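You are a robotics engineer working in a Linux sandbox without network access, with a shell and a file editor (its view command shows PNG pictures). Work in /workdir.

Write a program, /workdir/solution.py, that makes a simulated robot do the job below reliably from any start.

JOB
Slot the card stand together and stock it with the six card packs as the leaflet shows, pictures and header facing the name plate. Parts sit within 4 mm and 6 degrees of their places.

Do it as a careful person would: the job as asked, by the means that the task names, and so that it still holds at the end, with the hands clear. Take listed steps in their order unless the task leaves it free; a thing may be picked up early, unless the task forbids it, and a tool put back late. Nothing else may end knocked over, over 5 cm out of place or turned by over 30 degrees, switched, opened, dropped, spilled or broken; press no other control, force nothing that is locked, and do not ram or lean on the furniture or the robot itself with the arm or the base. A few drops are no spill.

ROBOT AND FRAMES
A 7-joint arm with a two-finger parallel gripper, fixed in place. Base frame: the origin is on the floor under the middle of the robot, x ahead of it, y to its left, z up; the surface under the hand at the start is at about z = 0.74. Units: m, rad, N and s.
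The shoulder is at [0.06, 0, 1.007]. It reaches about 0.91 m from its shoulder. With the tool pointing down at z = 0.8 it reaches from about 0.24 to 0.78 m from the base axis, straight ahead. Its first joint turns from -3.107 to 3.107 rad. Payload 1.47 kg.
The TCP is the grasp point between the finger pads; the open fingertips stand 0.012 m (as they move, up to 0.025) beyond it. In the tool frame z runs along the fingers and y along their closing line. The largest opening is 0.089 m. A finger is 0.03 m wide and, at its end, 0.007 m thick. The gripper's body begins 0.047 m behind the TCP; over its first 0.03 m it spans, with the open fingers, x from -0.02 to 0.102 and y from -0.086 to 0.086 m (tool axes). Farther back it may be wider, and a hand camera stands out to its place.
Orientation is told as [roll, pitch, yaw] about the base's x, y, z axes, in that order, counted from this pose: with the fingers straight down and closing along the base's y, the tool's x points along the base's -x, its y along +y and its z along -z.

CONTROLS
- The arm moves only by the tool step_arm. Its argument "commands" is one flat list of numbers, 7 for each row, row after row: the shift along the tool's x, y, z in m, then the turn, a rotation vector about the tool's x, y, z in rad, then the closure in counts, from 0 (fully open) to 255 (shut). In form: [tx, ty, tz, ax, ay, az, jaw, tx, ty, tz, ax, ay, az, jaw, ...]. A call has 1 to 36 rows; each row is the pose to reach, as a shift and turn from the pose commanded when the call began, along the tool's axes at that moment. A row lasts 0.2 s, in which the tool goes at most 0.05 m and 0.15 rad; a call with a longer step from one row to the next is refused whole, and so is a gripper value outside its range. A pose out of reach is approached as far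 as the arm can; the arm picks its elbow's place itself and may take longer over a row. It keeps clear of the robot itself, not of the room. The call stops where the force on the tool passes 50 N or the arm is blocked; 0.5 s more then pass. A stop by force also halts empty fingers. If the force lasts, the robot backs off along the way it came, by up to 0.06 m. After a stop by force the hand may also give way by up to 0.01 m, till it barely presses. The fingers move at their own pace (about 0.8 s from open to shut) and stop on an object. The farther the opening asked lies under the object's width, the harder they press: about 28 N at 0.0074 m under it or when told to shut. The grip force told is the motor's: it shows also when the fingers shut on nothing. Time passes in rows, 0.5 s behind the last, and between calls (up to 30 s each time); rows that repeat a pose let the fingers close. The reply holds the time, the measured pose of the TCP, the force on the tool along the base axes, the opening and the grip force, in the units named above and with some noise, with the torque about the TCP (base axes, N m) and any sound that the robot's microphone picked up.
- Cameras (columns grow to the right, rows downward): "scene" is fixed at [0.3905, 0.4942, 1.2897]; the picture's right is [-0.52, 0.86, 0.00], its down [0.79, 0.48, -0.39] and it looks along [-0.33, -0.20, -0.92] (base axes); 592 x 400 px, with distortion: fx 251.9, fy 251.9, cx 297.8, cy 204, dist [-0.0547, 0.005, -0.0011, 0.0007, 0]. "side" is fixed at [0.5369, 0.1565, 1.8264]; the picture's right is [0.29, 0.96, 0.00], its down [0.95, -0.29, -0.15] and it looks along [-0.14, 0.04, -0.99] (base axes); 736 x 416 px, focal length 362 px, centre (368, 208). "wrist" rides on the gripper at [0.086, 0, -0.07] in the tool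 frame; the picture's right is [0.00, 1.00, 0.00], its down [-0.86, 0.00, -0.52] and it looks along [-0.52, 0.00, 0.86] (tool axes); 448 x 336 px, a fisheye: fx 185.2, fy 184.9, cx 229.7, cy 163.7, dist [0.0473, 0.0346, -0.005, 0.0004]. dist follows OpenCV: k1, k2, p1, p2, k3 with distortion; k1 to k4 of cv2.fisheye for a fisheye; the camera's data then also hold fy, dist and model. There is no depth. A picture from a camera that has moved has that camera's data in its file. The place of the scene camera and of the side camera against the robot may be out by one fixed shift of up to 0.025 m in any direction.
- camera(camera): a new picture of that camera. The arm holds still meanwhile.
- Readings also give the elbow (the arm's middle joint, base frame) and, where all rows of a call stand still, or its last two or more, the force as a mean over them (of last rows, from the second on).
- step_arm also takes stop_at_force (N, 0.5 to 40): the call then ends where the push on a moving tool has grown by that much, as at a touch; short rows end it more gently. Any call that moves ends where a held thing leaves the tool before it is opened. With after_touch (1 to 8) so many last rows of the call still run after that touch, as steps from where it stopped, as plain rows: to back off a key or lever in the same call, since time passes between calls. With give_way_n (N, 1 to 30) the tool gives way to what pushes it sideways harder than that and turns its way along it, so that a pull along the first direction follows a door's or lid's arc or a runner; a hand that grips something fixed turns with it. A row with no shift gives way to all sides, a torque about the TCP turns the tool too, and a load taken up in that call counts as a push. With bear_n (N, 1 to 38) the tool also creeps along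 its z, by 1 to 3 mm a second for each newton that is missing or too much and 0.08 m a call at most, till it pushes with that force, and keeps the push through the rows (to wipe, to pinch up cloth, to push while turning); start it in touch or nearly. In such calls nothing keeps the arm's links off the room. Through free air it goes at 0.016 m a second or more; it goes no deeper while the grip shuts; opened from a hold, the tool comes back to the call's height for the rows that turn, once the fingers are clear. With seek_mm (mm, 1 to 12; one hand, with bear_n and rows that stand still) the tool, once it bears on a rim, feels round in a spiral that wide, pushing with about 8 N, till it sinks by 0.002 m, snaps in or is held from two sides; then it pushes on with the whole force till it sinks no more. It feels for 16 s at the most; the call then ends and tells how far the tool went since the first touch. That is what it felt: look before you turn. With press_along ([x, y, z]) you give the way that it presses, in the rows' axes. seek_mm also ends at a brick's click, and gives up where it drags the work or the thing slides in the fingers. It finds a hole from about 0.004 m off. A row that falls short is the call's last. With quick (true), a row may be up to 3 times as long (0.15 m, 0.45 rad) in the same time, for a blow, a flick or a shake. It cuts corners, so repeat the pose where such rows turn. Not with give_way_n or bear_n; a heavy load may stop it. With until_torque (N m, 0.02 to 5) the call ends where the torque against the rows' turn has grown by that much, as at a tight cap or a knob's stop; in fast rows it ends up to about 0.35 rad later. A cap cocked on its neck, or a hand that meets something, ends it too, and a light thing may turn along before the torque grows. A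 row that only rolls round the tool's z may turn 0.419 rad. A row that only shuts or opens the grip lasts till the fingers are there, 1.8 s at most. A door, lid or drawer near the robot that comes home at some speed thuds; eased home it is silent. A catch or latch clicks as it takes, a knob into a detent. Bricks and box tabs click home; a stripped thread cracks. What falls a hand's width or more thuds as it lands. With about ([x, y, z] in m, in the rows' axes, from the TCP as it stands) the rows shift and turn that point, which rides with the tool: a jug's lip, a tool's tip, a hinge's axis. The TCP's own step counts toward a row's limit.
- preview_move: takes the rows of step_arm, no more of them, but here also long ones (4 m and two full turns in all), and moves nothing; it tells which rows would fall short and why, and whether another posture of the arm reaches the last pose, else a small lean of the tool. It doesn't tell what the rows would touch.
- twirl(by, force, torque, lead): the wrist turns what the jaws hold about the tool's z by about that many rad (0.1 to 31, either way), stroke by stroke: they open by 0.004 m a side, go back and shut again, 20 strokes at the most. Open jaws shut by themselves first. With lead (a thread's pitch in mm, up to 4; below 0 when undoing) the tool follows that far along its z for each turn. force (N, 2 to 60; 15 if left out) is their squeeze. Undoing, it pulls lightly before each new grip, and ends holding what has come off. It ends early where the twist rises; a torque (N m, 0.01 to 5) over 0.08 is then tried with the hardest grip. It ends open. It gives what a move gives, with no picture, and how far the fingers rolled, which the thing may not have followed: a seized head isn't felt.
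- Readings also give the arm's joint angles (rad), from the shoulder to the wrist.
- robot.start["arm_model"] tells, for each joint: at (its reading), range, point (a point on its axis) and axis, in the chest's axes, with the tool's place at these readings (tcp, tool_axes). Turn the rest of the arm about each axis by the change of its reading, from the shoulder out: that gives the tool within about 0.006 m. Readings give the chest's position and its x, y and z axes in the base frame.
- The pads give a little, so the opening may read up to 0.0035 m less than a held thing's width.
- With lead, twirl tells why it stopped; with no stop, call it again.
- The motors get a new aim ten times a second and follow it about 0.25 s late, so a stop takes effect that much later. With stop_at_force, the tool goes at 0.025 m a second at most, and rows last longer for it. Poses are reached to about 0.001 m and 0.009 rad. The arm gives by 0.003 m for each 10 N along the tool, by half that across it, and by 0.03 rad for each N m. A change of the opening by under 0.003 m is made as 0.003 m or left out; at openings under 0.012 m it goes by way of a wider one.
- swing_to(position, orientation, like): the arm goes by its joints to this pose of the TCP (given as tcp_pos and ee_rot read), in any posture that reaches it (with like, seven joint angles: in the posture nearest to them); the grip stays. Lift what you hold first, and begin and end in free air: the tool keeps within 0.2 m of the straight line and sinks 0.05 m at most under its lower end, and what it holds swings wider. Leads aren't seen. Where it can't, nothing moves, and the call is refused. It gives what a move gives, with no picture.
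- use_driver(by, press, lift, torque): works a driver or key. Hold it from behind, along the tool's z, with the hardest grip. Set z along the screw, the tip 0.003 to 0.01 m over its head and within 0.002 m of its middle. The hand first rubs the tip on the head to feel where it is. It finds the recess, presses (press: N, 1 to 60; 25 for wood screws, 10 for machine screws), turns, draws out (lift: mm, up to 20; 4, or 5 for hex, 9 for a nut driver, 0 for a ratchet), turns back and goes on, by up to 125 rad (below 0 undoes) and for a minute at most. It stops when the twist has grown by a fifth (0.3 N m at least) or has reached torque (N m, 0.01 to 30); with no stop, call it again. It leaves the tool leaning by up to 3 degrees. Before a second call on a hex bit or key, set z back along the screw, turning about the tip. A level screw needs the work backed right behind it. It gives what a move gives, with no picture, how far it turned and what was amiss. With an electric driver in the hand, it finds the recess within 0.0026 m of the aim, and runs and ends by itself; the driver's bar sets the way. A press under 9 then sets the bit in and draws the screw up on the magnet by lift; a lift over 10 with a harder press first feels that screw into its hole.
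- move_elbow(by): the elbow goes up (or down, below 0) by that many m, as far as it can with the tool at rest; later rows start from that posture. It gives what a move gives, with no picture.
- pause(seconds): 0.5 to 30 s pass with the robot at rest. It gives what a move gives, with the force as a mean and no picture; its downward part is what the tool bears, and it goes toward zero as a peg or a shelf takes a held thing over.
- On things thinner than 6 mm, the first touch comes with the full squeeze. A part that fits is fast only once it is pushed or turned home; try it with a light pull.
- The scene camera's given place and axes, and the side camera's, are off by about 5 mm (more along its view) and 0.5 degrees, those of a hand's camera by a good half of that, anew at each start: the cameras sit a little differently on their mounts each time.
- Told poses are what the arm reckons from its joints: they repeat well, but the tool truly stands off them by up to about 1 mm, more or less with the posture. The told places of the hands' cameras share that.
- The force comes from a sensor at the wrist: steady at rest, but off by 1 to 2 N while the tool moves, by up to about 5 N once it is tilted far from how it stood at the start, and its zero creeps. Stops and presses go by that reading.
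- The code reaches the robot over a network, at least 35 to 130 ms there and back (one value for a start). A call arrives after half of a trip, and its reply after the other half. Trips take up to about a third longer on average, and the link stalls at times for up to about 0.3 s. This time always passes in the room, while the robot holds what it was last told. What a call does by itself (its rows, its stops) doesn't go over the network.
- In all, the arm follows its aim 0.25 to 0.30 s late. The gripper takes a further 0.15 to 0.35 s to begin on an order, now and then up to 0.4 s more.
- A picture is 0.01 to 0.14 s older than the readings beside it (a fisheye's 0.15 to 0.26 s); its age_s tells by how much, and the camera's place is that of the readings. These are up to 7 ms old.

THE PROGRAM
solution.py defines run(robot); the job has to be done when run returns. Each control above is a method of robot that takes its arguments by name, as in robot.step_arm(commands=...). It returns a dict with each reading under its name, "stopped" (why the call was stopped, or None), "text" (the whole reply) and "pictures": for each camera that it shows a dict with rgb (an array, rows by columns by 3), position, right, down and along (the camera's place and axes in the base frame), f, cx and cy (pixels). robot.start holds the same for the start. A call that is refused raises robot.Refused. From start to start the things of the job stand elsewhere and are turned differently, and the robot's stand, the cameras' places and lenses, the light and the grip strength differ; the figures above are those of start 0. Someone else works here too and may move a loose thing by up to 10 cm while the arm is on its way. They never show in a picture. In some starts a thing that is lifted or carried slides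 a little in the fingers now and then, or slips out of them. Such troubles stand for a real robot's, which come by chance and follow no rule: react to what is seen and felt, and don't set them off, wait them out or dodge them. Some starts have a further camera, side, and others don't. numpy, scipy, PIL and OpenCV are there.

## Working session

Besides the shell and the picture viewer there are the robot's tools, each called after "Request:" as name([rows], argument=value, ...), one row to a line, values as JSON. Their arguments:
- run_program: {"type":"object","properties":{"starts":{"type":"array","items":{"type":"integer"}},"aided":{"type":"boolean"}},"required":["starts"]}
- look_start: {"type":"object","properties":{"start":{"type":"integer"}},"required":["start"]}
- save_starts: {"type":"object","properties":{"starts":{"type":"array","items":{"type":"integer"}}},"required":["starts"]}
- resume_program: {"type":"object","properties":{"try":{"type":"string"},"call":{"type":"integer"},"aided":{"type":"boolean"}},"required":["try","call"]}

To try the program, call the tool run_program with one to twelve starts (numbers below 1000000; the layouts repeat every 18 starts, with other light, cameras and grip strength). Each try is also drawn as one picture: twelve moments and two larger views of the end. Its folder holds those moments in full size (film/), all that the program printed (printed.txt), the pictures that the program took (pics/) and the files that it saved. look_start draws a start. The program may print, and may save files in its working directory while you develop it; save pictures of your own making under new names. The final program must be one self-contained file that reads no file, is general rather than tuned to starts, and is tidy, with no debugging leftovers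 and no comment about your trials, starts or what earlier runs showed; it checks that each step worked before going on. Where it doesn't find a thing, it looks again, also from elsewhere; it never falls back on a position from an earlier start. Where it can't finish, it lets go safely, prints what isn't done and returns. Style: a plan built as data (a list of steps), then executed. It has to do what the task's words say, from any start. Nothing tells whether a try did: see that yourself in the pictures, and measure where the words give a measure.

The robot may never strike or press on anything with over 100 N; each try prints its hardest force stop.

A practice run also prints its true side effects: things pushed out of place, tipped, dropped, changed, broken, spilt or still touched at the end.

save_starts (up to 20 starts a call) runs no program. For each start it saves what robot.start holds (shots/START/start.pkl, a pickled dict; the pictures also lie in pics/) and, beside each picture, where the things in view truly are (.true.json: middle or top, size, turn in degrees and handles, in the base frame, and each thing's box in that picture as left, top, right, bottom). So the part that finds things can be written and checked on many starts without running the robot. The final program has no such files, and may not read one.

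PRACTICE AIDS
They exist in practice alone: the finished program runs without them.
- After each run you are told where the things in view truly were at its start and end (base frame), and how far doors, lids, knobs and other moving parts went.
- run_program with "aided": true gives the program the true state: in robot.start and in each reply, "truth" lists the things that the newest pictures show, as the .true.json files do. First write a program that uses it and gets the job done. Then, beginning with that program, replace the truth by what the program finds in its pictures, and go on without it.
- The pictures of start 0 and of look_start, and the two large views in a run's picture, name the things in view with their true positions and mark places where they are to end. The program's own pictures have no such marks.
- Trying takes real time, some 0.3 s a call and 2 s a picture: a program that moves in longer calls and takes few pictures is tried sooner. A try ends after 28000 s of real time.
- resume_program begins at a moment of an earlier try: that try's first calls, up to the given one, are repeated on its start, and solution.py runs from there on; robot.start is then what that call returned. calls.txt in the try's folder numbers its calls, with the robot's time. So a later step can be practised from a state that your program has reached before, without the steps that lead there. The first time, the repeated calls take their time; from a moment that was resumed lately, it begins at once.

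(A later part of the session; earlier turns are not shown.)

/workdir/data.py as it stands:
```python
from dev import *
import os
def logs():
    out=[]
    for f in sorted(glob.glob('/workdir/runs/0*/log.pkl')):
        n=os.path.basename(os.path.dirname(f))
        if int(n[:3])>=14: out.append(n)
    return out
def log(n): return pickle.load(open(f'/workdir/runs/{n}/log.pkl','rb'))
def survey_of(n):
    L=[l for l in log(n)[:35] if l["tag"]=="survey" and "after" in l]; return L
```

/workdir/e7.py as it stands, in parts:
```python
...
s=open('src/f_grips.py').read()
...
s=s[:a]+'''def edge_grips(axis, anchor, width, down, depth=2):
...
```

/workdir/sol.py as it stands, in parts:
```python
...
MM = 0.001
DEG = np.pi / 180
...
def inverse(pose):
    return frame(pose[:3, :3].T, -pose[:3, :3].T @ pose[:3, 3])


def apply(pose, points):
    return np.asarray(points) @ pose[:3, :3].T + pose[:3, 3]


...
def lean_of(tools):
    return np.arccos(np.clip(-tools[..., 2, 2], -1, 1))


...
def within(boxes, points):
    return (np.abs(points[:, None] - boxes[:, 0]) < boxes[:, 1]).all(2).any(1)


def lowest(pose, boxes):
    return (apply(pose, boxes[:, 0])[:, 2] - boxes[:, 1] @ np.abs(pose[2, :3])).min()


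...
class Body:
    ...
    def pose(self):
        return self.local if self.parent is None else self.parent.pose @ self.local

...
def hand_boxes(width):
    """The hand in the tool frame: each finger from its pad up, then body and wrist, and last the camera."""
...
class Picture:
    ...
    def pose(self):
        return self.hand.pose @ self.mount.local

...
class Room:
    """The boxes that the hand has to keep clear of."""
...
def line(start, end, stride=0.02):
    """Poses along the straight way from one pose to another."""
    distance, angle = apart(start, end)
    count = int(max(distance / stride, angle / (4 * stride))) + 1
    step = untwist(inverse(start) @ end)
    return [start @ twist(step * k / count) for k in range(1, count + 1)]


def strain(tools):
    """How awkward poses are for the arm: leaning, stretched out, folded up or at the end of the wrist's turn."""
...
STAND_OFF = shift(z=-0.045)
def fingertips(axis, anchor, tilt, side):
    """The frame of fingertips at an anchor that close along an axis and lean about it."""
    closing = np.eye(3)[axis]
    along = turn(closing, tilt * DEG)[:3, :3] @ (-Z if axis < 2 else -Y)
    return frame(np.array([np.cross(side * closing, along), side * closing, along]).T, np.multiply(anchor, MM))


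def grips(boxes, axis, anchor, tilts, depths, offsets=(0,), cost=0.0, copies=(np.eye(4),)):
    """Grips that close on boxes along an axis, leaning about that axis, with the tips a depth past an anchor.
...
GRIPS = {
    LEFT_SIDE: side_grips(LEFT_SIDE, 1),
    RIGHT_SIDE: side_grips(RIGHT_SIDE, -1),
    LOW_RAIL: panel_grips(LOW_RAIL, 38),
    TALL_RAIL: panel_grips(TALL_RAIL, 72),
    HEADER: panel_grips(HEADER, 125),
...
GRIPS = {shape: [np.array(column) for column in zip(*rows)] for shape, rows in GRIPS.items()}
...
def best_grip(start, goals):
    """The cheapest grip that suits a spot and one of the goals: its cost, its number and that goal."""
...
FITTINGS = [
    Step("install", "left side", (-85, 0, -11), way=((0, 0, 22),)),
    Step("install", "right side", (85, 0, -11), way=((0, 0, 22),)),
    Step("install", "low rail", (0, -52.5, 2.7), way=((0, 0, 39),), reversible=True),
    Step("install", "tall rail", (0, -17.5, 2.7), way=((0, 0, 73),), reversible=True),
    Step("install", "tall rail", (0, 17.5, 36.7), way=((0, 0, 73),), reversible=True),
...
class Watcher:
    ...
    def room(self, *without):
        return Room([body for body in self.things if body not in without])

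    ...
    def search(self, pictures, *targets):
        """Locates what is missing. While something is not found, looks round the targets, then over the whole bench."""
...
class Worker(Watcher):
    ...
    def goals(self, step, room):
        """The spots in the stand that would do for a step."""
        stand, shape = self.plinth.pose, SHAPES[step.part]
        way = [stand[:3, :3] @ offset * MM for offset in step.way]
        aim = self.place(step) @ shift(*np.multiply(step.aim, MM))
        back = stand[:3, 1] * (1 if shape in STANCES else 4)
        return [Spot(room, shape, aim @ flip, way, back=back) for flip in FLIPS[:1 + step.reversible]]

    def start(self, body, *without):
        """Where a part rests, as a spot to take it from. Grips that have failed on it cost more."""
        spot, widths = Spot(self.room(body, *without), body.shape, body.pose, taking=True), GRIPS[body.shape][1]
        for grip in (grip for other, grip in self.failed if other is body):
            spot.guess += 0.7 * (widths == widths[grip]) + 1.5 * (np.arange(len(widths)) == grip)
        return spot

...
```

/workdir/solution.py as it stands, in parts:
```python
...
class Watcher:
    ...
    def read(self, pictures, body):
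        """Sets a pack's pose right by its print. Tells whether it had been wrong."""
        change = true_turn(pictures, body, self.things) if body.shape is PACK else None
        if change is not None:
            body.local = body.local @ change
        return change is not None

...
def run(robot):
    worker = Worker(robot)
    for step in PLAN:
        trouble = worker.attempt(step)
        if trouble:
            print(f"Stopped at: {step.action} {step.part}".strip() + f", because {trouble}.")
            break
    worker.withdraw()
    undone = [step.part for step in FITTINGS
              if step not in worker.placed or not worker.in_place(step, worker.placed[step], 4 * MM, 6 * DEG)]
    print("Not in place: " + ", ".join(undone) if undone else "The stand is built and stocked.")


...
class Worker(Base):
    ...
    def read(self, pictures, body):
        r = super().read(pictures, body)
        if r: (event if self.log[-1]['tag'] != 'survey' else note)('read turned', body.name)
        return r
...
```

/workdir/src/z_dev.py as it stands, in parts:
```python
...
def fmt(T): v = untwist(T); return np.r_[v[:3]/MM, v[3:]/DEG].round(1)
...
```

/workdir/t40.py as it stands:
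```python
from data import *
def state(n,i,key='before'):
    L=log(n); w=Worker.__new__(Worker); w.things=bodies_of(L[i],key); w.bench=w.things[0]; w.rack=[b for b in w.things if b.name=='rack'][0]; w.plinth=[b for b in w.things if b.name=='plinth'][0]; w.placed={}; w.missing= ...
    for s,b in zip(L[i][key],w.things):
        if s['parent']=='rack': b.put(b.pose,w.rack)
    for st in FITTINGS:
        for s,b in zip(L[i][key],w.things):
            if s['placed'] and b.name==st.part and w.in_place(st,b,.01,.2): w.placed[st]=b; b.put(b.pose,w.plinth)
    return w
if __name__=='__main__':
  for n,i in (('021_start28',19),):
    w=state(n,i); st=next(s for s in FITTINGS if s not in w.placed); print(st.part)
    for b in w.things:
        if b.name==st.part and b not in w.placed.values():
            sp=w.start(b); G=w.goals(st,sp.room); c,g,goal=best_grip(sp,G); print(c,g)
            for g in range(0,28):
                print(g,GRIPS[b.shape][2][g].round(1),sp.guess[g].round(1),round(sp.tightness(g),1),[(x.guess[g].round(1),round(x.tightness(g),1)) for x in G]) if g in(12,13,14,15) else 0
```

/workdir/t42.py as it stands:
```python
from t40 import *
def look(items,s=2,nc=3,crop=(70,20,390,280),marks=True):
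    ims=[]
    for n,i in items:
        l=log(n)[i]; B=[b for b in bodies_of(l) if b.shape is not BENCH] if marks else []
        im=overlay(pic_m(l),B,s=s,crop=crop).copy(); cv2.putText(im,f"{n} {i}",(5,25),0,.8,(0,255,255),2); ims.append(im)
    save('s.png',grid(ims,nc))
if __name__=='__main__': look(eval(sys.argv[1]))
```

View /workdir/runs/049_start123/film.png

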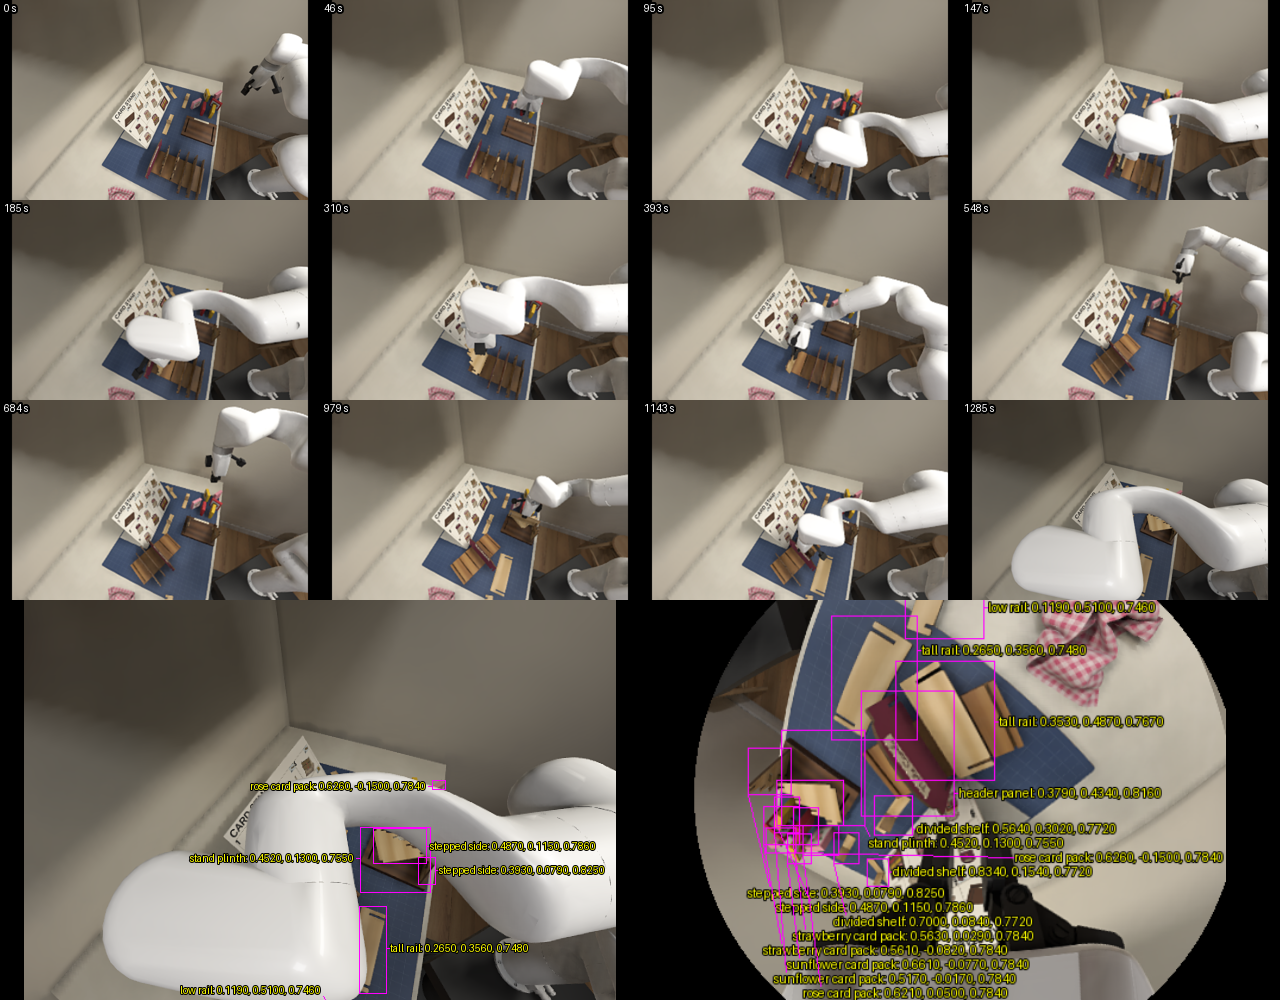

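```bash
cd /workdir && cat > t76.py <<'EOF'
import glob,re,collections,os
rows=collections.defaultdict(list); n=0
for d in sorted(glob.glob('runs/0*/detail.txt')):
    r=os.path.dirname(d); k=int(r[5:8])
    if k<24: continue
    src=open(r+'/solution.py').read() if os.path.exists(r+'/solution.py') else ''
    if any(x in src for x in ('STATE =','DROP','Dropper','Slider','random.random() <')): tag='F'
    else: tag=''
    txt=open(d).read(); ok='built and stocked' in open(r+'/printed.txt').read(); n+=not tag
    for m in re.finditer(r'TROUBLE the part slipped out of the fingers (.*?) z([\d.]+)',txt):
        rows[(tag,m[1].split()[-1])].append(f"{r[5:].replace('_start','/')}:{m[2]}{'' if ok else '!'}")
print(n)
for k,v in sorted(rows.items()): print(k,len(v),' '.join(v))
EOF
python3 t76.py; cat src/z_drop2.py; grep -h -A1 "take" runs/04[18]*/detail.txt | grep feel | awk '{print $NF}' | sort -n | awk '{a[NR]=$1} END{print NR,a[1],a[2],a[3],a[int(NR/100)],a[int(NR/2)],a[NR-2],a[NR]}'
```

```text
53
('', 'pack') 27 024/40:1.084 024/43:0.906 024/43:0.890 025/59:1.078 025/59:1.083 025/60:0.903 025/60:0.905 025/63:0.927 025/63:0.946 025/65:0.965! 025/65:0.885! 025/65:0.926! 025/65:1.018! 029/70:0.903 029/74:0.918! 029/78:0.977 030/74:1.008 030/74:0.919 041/85:1.037 041/88:0.924 041/91:1.038 041/91:1.069 041/92:0.976 041/92:0.925 041/92:0.805 048/122:0.992 048/122:0.959
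('', 'rail') 5 024/43:0.906 025/60:0.873 025/60:0.867 041/89:0.867 041/91:0.848
('', 'shelf') 15 024/40:0.962 025/65:0.916! 025/65:0.913! 029/70:1.064 029/70:1.033 029/73:0.975 030/79:0.937 030/80:0.841 036/109:0.929! 040/83:0.892! 041/85:0.896 041/91:0.968 041/91:0.917 041/91:0.922 041/91:0.943
('F', 'pack') 1 028/65:1.082!

# dev only: lets go of panels on the way, to exercise the recovery
Logged = Worker
PLAN = [Step("survey"), Step("gather"), *FITTINGS[:2]]
class Worker(Logged):
    def __init__(self, robot):
        super().__init__(robot); self.dropped = set(); self.rng = np.random.default_rng(int(abs(robot.start['joint angles'][0]) * 1e3 + robot.start['pictures']['wrist']['rgb'].sum()) % 99991)
    def go(self, pose, speed=0.14, floor=MAT + 0.085):
        b, arm = self.held, self.arm
        if b and b.shape in STANCES and b not in self.dropped and self.rng.random() < 2:
            self.dropped.add(b)
            legs = route(self.room(b), [(np.eye(4), hand_boxes(round(arm.width, 3))), (b.local, b.shape.boxes)], arm.aim, pose, arm.spin, floor)
            P = sum(legs, []); k = int(len(P) * self.rng.uniform(.15, 1)) + 1
            arm.follow(P[:k], speed); w = arm.width; arm.open_to(w + .004); arm.open_to(0)
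            raise Trouble('test drop')
        if b: self.dropped.add(b)
        super().go(pose, speed, floor)
    def attempt(self, step):
        self.fails = 0
        return super().attempt(step)
    def take_stock(self, target):
        self.fails += 1
        if self.fails > 4: raise RuntimeError('gave up')
        return super().take_stock(target)
438 -1.6 -1.5 -1.5 -1.5 -0.3 0.8 0.9
```

```bash
cd /workdir && cat > t77.py <<'EOF'
# where slipped packs/shelves were held and where they came to rest
from t40 import *
import re
for n in logs():
    if int(n[:3])<20: continue
    f=f'runs/{n}/detail.txt'
    if not os.path.exists(f): continue
    txt=open(f).read(); M=list(re.finditer(r'#(\d+) TROUBLE (the part slipped out of the fingers|test drop) (.*?) z([\d.]+)',txt))
    M=[m for m in M if 'pack' in m[3]]
    if not M: continue
    L=log(n)
    for m in M:
        i=int(m[1]); 
        if i>=len(L): continue
        prev=L[i-1]; st=prev.get('after') or prev['before']; pl=[s for s in st if s['name']=='plinth'][0]['pose']; be=st[0]['pose']
        # the look round is centred on where the part left the fingers
        P=np.array([L[k]['pic']['position'] for k in range(i,i+3)]); A=np.array([L[k]['pic']['along'] for k in range(i,i+3)])
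        held=[s for s in st if s['held']]; r=re.search(r'find '+m[3]+r' True .*?\[(.*?)\]',txt[m.end():m.end()+3000])
        land=np.array(r[1].split()[:3],float)/1000 if r else None
        h=held[0]['pose'][:3,3] if held else np.zeros(3)
        print(n,m[2][:4],m[3][:4],prev['tag'][:9],'z',m[4],'last seen',(apply(inverse(pl),h)*1000).round(),'landed',None if land is None else (apply(inverse(pl),land)*1000).round(),'dist',None if land is None else round(np.linalg.norm((land-h)[:2])*1000),'edge',None if land is None else round((apply(inverse(be),land)[1]+.3)*1000))
EOF
python3 t77.py
```

```text
020_start17 the  rose take z 0.993 last seen [-313.   68.   20.] landed [ 52.  45. 116.] dist 365 edge 99
020_start4 the  sunf take z 1.036 last seen [-103. -388.   20.] landed [  56. -108.   -1.] dist 322 edge 248
020_start9 the  rose take z 1.082 last seen [ -18. -371.   20.] landed [  -1. -253.    6.] dist 119 edge 189
021_start21 the  rose take z 1.013 last seen [388. -21.  20.] landed [-180. -470. -764.] dist 724 edge -273
024_start40 the  rose take z 1.084 last seen [-170. -394.   20.] landed [-499.  255. -764.] dist 727 edge -362
024_start43 the  stra take z 0.906 last seen [409. 107.  19.] landed [-194. -511. -764.] dist 864 edge -413
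024_start43 the  stra take z 0.890 last seen [224. -58.  20.] landed [-195. -512. -764.] dist 618 edge -413
025_start57 test rose take z 1.076 last seen [ 196. -162.   20.] landed [ 115. -109.    0.] dist 97 edge 79
025_start57 test rose take z 1.078 last seen [388. -22.  20.] landed None dist None edge None
025_start59 the  rose take z 1.078 last seen [-98. 195.  19.] landed [-87. 150.  21.] dist 46 edge 201
025_start59 test rose take z 0.962 last seen [-204.  362.   19.] landed [-198.  423.  -11.] dist 61 edge 212
025_start59 test stra take z 1.082 last seen [-36. 217.  20.] landed [-35. 181.  20.] dist 36 edge 142
025_start59 the  stra take z 1.083 last seen [-100.  299.   20.] landed [-172.  203.  -10.] dist 120 edge 263
025_start60 test rose take z 0.905 last seen [-359. -191.   21.] landed [-330. -137.   -7.] dist 62 edge 317
025_start60 the  rose take z 0.903 last seen [ -83. -167.   -8.] landed [ -65. -108.    3.] dist 62 edge 224
025_start60 the  rose take z 0.905 last seen [ -83. -169.   -8.] landed [ -88. -166.   -7.] dist 6 edge 285
025_start63 test rose take z 1.082 last seen [-175. -251.   19.] landed [-118.  -97.   20.] dist 164 edge 60
025_start63 test rose take z 1.082 last seen [ -20. -370.   20.] landed [  99. -183.   -8.] dist 222 edge 284
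025_start63 the  rose take z 0.927 last seen [ 100. -183.   -8.] landed [ 101. -182.   -8.] dist 2 edge 285
025_start63 the  rose measure_l z 0.946 last seen [ 44.  35. 181.] landed [ 40.  33. 117.] dist 5 edge 208
025_start65 test rose take z 1.075 last seen [-59. 415.  20.] landed [-109.  148.   20.] dist 272 edge 248
025_start65 the  rose take z 0.965 last seen [  7. 347.  20.] landed [-41. 390.  -8.] dist 64 edge 163
025_start65 the  rose take z 0.885 last seen [-44. 389.  -8.] landed [-171. -118.   20.] dist 522 edge 329
025_start65 the  rose take z 0.926 last seen [-164.    7.   19.] landed [-166.   39.   21.] dist 32 edge 311
025_start65 the  rose take z 1.018 last seen [-165.   40.   20.] landed [-188.   44.   -8.] dist 24 edge 333
025_start69 test sunf take z 1.038 last seen [ -54. -161.   19.] landed [  56. -167.   -8.] dist 110 edge 175
025_start69 test stra take z 0.875 last seen [ -39. -164.   -9.] landed [ 147. -171.   19.] dist 186 edge 266
028_start65 the  rose take z 1.082 last seen [-165.    7.   20.] landed None dist None edge None
029_start70 the  stra take z 0.903 last seen [277.  86.  -7.] landed [276.  88. -10.] dist 2 edge 273
029_start74 the  rose take z 0.918 last seen [287. -57.  21.] landed [ 271. -102.   -8.] dist 48 edge 85
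029_start78 the  sunf take z 0.977 last seen [-408.  -14.   19.] landed [-182.  -37.   20.] dist 227 edge 186
030_start74 the  sunf take z 1.008 last seen [ 295. -150.   20.] landed [173. -76.  20.] dist 143 edge 110
030_start74 the  sunf measure_l z 0.919 last seen [ 43.   0. 147.] landed [40. -1. 83.] dist 3 edge 185
041_start85 the  rose take z 1.037 last seen [-309.   44.   20.] landed [-205.  -11.   20.] dist 118 edge 234
041_start88 the  rose take z 0.924 last seen [306. 146.  20.] landed [305. 144.  20.] dist 2 edge 332
041_start91 the  rose take z 1.038 last seen [-313.  192.   21.] landed [-279.  162.   20.] dist 45 edge 365
041_start91 the  stra take z 1.069 last seen [-40. 147.  17.] landed [-56. 218.  19.] dist 72 edge 136
041_start92 the  sunf take z 0.976 last seen [  52. -130.   20.] landed [  54. -129.   21.] dist 2 edge 57
041_start92 the  sunf take z 0.925 last seen [  53. -130.   20.] landed [  53. -130.   20.] dist 0 edge 57
041_start92 the  stra take z 0.805 last seen [ 444. -156.  -14.] landed [200.  11.  -7.] dist 296 edge 197
048_start122 the  sunf take z 0.992 last seen [ 239. -169.   20.] landed [ 240. -169.   20.] dist 1 edge 28
048_start122 the  sunf measure_l z 0.959 last seen [ 42. -29. 145.] landed [ 45.   4. 108.] dist 33 edge 157
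```

```bash
cd /workdir && cat > t78.py <<'EOF'
from t40 import *
w=state('049_start123',7,'after'); b=[b for b in w.things if b.name=='right side'][0]; st=FITTINGS[1]
sp=w.start(b); G=w.goals(st,sp.room); print(best_grip(sp,G)[:2], best_grip(sp,[sp])[:2], len(GRIPS[b.shape][0]))
print(fmt(inverse(w.rack.pose)@b.pose), np.degrees(np.arccos(b.pose[2,2])))
board=b.shape.boxes[b.shape.boxes[:,0,0]==0]; middle=np.average(board[:,0],axis=0,weights=board[:,1].prod(1))
itself=Room([b])
for depth in (18,13,10,8):
  for op in (.021,.017,.013):
    out=[]
    for tilt,offset in itertools.product(range(0,360,15),range(-80,81,10)):
        ray=apply(fingertips(0,middle/MM,tilt,1),(offset*X+np.outer(np.arange(-120,120),Z))*MM)
        for rim in ray[within(board,ray)][:1]:
            for g,wd,c in grips(board,0,rim/MM,(tilt,),(depth,)):
                T=b.pose@g
                if np.isfinite(strain(T)):
                    gap=min(sp.room.gap(p,hand_boxes(op),.008) for p in [T,*line(T,T@STAND_OFF,.016)])
                    if gap>0: out.append((round(gap*1000,1),tilt,offset,round(c,1),round(lean_of(T)/DEG)))
    print(depth,op,len(out),sorted(out)[::-1][:6])
EOF
python3 t78.py
```

```text
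(inf, None) (inf, None) 626
[  2.07 194.97  15.91 -19.89 -19.98 -88.38] 25.41778185530163
18 0.021 4 [(np.float64(1.3), 0, 50, np.float64(1.5), 25), (np.float64(1.3), 0, 50, np.float64(1.5), 25), (np.float64(0.4), 345, 20, np.float64(1.2), 29), (np.float64(0.4), 345, 20, np.float64(1.2), 29)]
18 0.017 4 [(np.float64(1.2), 0, 50, np.float64(1.5), 25), (np.float64(1.2), 0, 50, np.float64(1.5), 25), (np.float64(0.4), 345, 20, np.float64(1.2), 29), (np.float64(0.4), 345, 20, np.float64(1.2), 29)]
18 0.013 6 [(np.float64(1.3), 0, 50, np.float64(1.5), 25), (np.float64(1.3), 0, 50, np.float64(1.5), 25), (np.float64(0.5), 345, 20, np.float64(1.2), 29), (np.float64(0.5), 345, 20, np.float64(1.2), 29), (np.float64(0.0), 330, 0, np.float64(1.3), 38), (np.float64(0.0), 330, 0, np.float64(1.3), 38)]
13 0.021 15 [(np.float64(5.4), 345, 20, np.float64(1.5), 29), (np.float64(5.4), 345, 20, np.float64(1.5), 29), (np.float64(3.6), 330, 0, np.float64(1.7), 38), (np.float64(3.6), 330, 0, np.float64(1.7), 38), (np.float64(3.3), 15, 70, np.float64(1.7), 29), (np.float64(3.3), 15, 70, np.float64(1.7), 29)]
13 0.017 15 [(np.float64(5.4), 345, 20, np.float64(1.5), 29), (np.float64(5.4), 345, 20, np.float64(1.5), 29), (np.float64(3.7), 330, 0, np.float64(1.7), 38), (np.float64(3.7), 330, 0, np.float64(1.7), 38), (np.float64(3.3), 15, 70, np.float64(1.7), 29), (np.float64(3.3), 15, 70, np.float64(1.7), 29)]
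13 0.013 15 [(np.float64(5.5), 345, 20, np.float64(1.5), 29), (np.float64(5.5), 345, 20, np.float64(1.5), 29), (np.float64(4.4), 330, 0, np.float64(1.7), 38), (np.float64(4.4), 330, 0, np.float64(1.7), 38), (np.float64(3.7), 15, 70, np.float64(1.7), 29), (np.float64(3.7), 15, 70, np.float64(1.7), 29)]
10 0.021 23 [(8.0, 345, 20, np.float64(1.7), 29), (8.0, 345, 20, np.float64(1.7), 29), (np.float64(6.6), 330, 0, np.float64(2.0), 38), (np.float64(6.6), 330, 0, np.float64(2.0), 38), (np.float64(5.6), 0, 50, np.float64(1.9), 25), (np.float64(5.6), 0, 50, np.float64(1.9), 25)]
10 0.017 23 [(8.0, 345, 20, np.float64(1.7), 29), (8.0, 345, 20, np.float64(1.7), 29), (np.float64(6.6), 330, 0, np.float64(2.0), 38), (np.float64(6.6), 330, 0, np.float64(2.0), 38), (np.float64(5.6), 0, 50, np.float64(1.9), 25), (np.float64(5.6), 0, 50, np.float64(1.9), 25)]
10 0.013 23 [(8.0, 345, 20, np.float64(1.7), 29), (8.0, 345, 20, np.float64(1.7), 29), (np.float64(7.3), 330, 0, np.float64(2.0), 38), (np.float64(7.3), 330, 0, np.float64(2.0), 38), (np.float64(5.6), 0, 50, np.float64(1.9), 25), (np.float64(5.6), 0, 50, np.float64(1.9), 25)]
8 0.021 30 [(8.0, 345, 20, np.float64(2.0), 29), (8.0, 345, 20, np.float64(2.0), 29), (8.0, 330, 0, np.float64(2.3), 38), (8.0, 330, 0, np.float64(2.3), 38), (np.float64(7.6), 0, 50, np.float64(2.2), 25), (np.float64(7.6), 0, 50, np.float64(2.2), 25)]
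8 0.017 30 [(8.0, 345, 20, np.float64(2.0), 29), (8.0, 345, 20, np.float64(2.0), 29), (8.0, 330, 0, np.float64(2.3), 38), (8.0, 330, 0, np.float64(2.3), 38), (np.float64(7.6), 0, 50, np.float64(2.2), 25), (np.float64(7.6), 0, 50, np.float64(2.2), 25)]
8 0.013 30 [(8.0, 345, 20, np.float64(2.0), 29), (8.0, 345, 20, np.float64(2.0), 29), (8.0, 330, 0, np.float64(2.3), 38), (8.0, 330, 0, np.float64(2.3), 38), (np.float64(7.6), 0, 50, np.float64(2.2), 25), (np.float64(7.6), 0, 50, np.float64(2.2), 25)]
```

```bash
cd /workdir && python3 - <<'EOF'
from t42 import *
look([('049_start123',i) for i in (22,23,24,25,26,31)],s=1.4,crop=(0,0,448,336),marks=False)
L=log('049_start123')
for i in (23,24,25):
    w=state('049_start123',i,'after'); b=[b for b in w.things if b.name=='right side'][0]
    R=inverse(w.rack.pose); print(i,(R@b.pose).round(3)[:3],'low',lowest(b.pose,b.shape.boxes), 'hand',(R@L[i]['hand']).round(3)[:3])
    print([(t['name'],t['centre'],t['yaw'],t['tilt']) for t in L[i]['truth'] if 'side' in t['name'] or 'head' in t['name']])
EOF
```

```text
Traceback (most recent call last):
  File "<stdin>", line 2, in <module>
  File "/workdir/t42.py", line 6, in look
    im=overlay(pic_m(l),B,s=s,crop=crop).copy(); cv2.putText(im,f"{n} {i}",(5,25),0,.8,(0,255,255),2); ims.append(im)
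       ~~~~~~~^^^^^^^^^^^^^^^^^^^^^^^^^^
  File "/workdir/dev.py", line 19, in overlay
    if crop is not None: im=im[crop[1]*s:crop[3]*s,crop[0]*s:crop[2]*s]
                            ~~^^^^^^^^^^^^^^^^^^^^^^^^^^^^^^^^^^^^^^^^^
TypeError: slice indices must be integers or None or have an __index__ method
```

View /workdir/v/s.png

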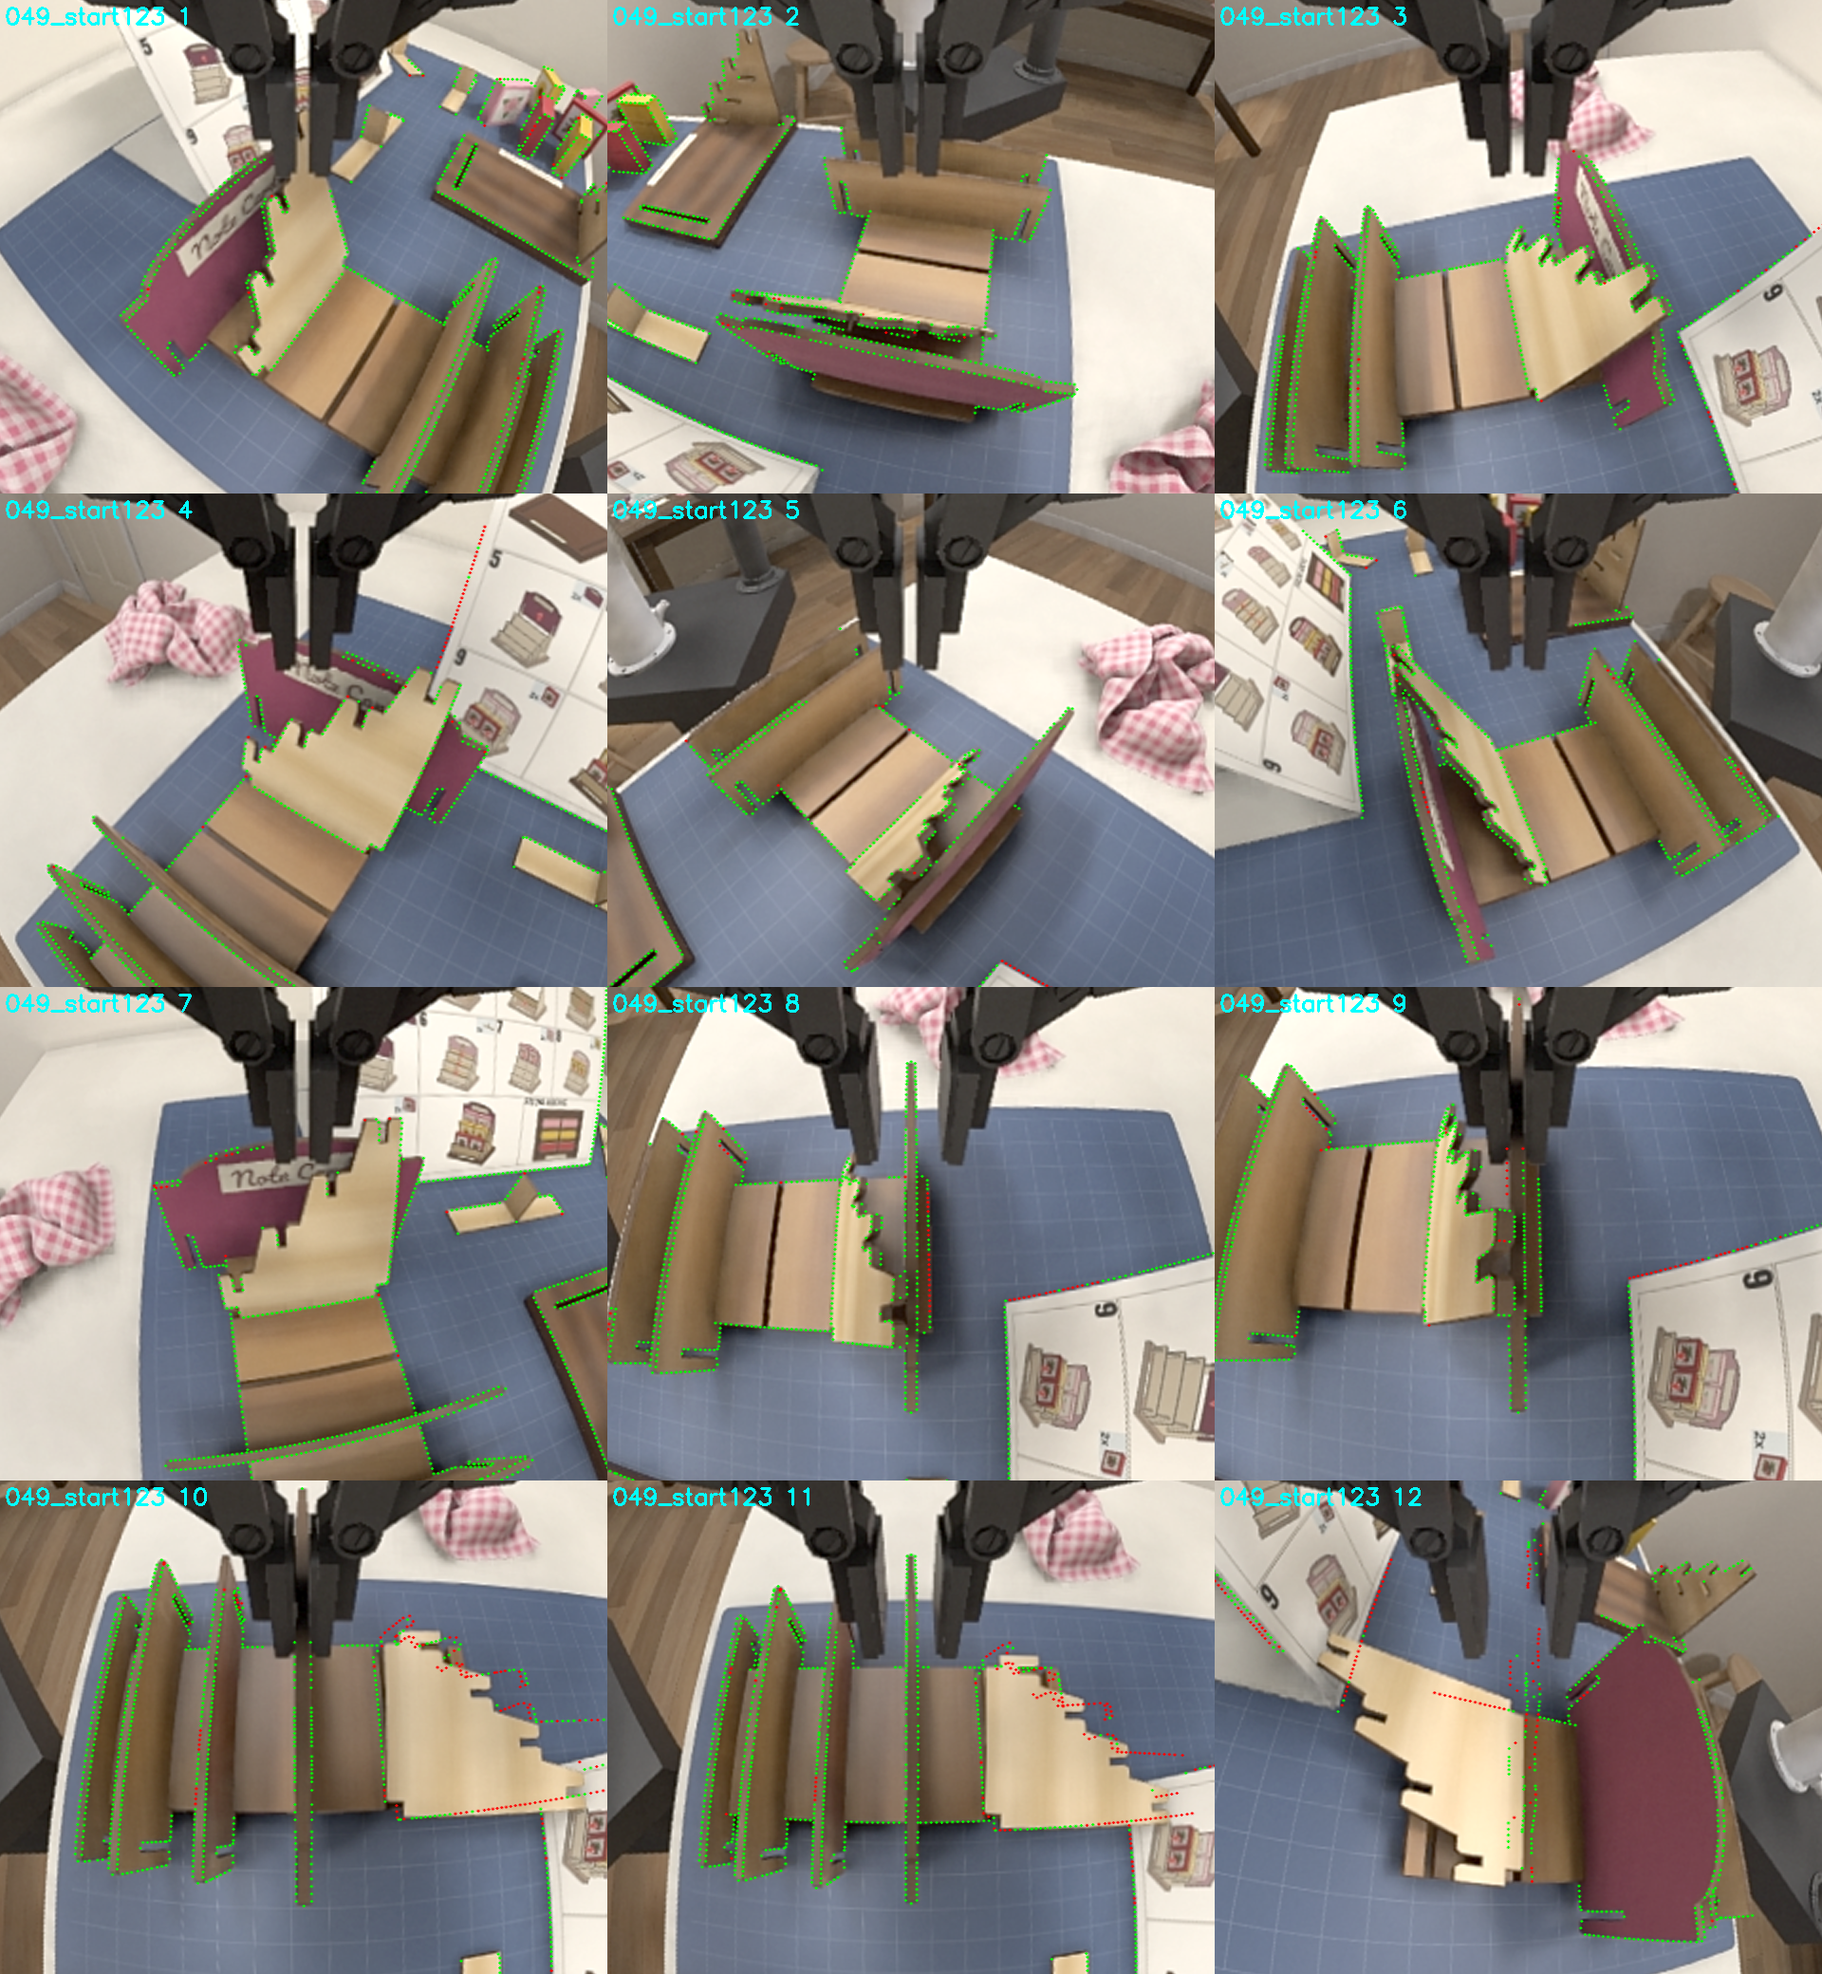

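```bash
cd /workdir && python3 - <<'EOF'
from t42 import *
look([('049_start123',i) for i in (22,23,24,25,26,31)],s=1,crop=(0,0,448,336),marks=False)
L=log('049_start123')
for i in (23,24,25):
    w=state('049_start123',i,'after'); b=[b for b in w.things if b.name=='right side'][0]
    R=inverse(w.rack.pose); print(i,(R@b.pose).round(3)[:3].tolist(),'low',lowest(b.pose,b.shape.boxes), 'hand',(R@L[i]['hand']).round(3)[:3].tolist())
    print([(t['name'],t['centre'],t['yaw'],t['tilt']) for t in L[i]['truth'] if 'side' in t['name'] or 'head' in t['name']])
EOF
```

```text
23 [[0.0, -0.001, 1.0, -0.071], [-0.998, -0.068, 0.0, 0.254], [0.068, -0.998, -0.002, 0.072]] low 0.7529743263059466 hand [[0.004, 1.0, 0.007, -0.051], [0.559, -0.008, 0.829, 0.186], [0.829, 0.001, -0.559, 0.14]]
[('stepped side', [0.385, 0.076, 0.825], 45.0, 0), ('stepped side', [0.384, 0.475, 0.817], -135.0, 90), ('header panel', [0.302, 0.391, 0.814], -45.0, 0)]
24 [[-0.001, 0.001, 1.0, -0.071], [-0.997, -0.08, -0.001, 0.255], [0.08, -0.997, 0.001, 0.072]] low 0.7534047431555566 hand [[-0.499, -0.003, -0.866, 0.052], [0.056, 0.998, -0.035, 0.256], [0.865, -0.066, -0.498, 0.097]]
[('stepped side', [0.385, 0.076, 0.825], 45.0, 0), ('stepped side', [0.384, 0.475, 0.817], -135.0, 90), ('header panel', [0.302, 0.391, 0.814], -45.0, 0)]
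25 [[-0.001, -0.001, 1.0, -0.071], [-0.997, -0.082, -0.001, 0.256], [0.082, -0.997, -0.001, 0.072]] low 0.7533310230291451 hand [[-0.497, -0.0, -0.868, 0.014], [0.07, 0.997, -0.04, 0.256], [0.865, -0.081, -0.496, 0.074]]
[('stepped side', [0.385, 0.076, 0.825], 45.0, 0), ('stepped side', [0.384, 0.475, 0.817], -135.0, 90), ('header panel', [0.302, 0.391, 0.814], -45.0, 0)]
```

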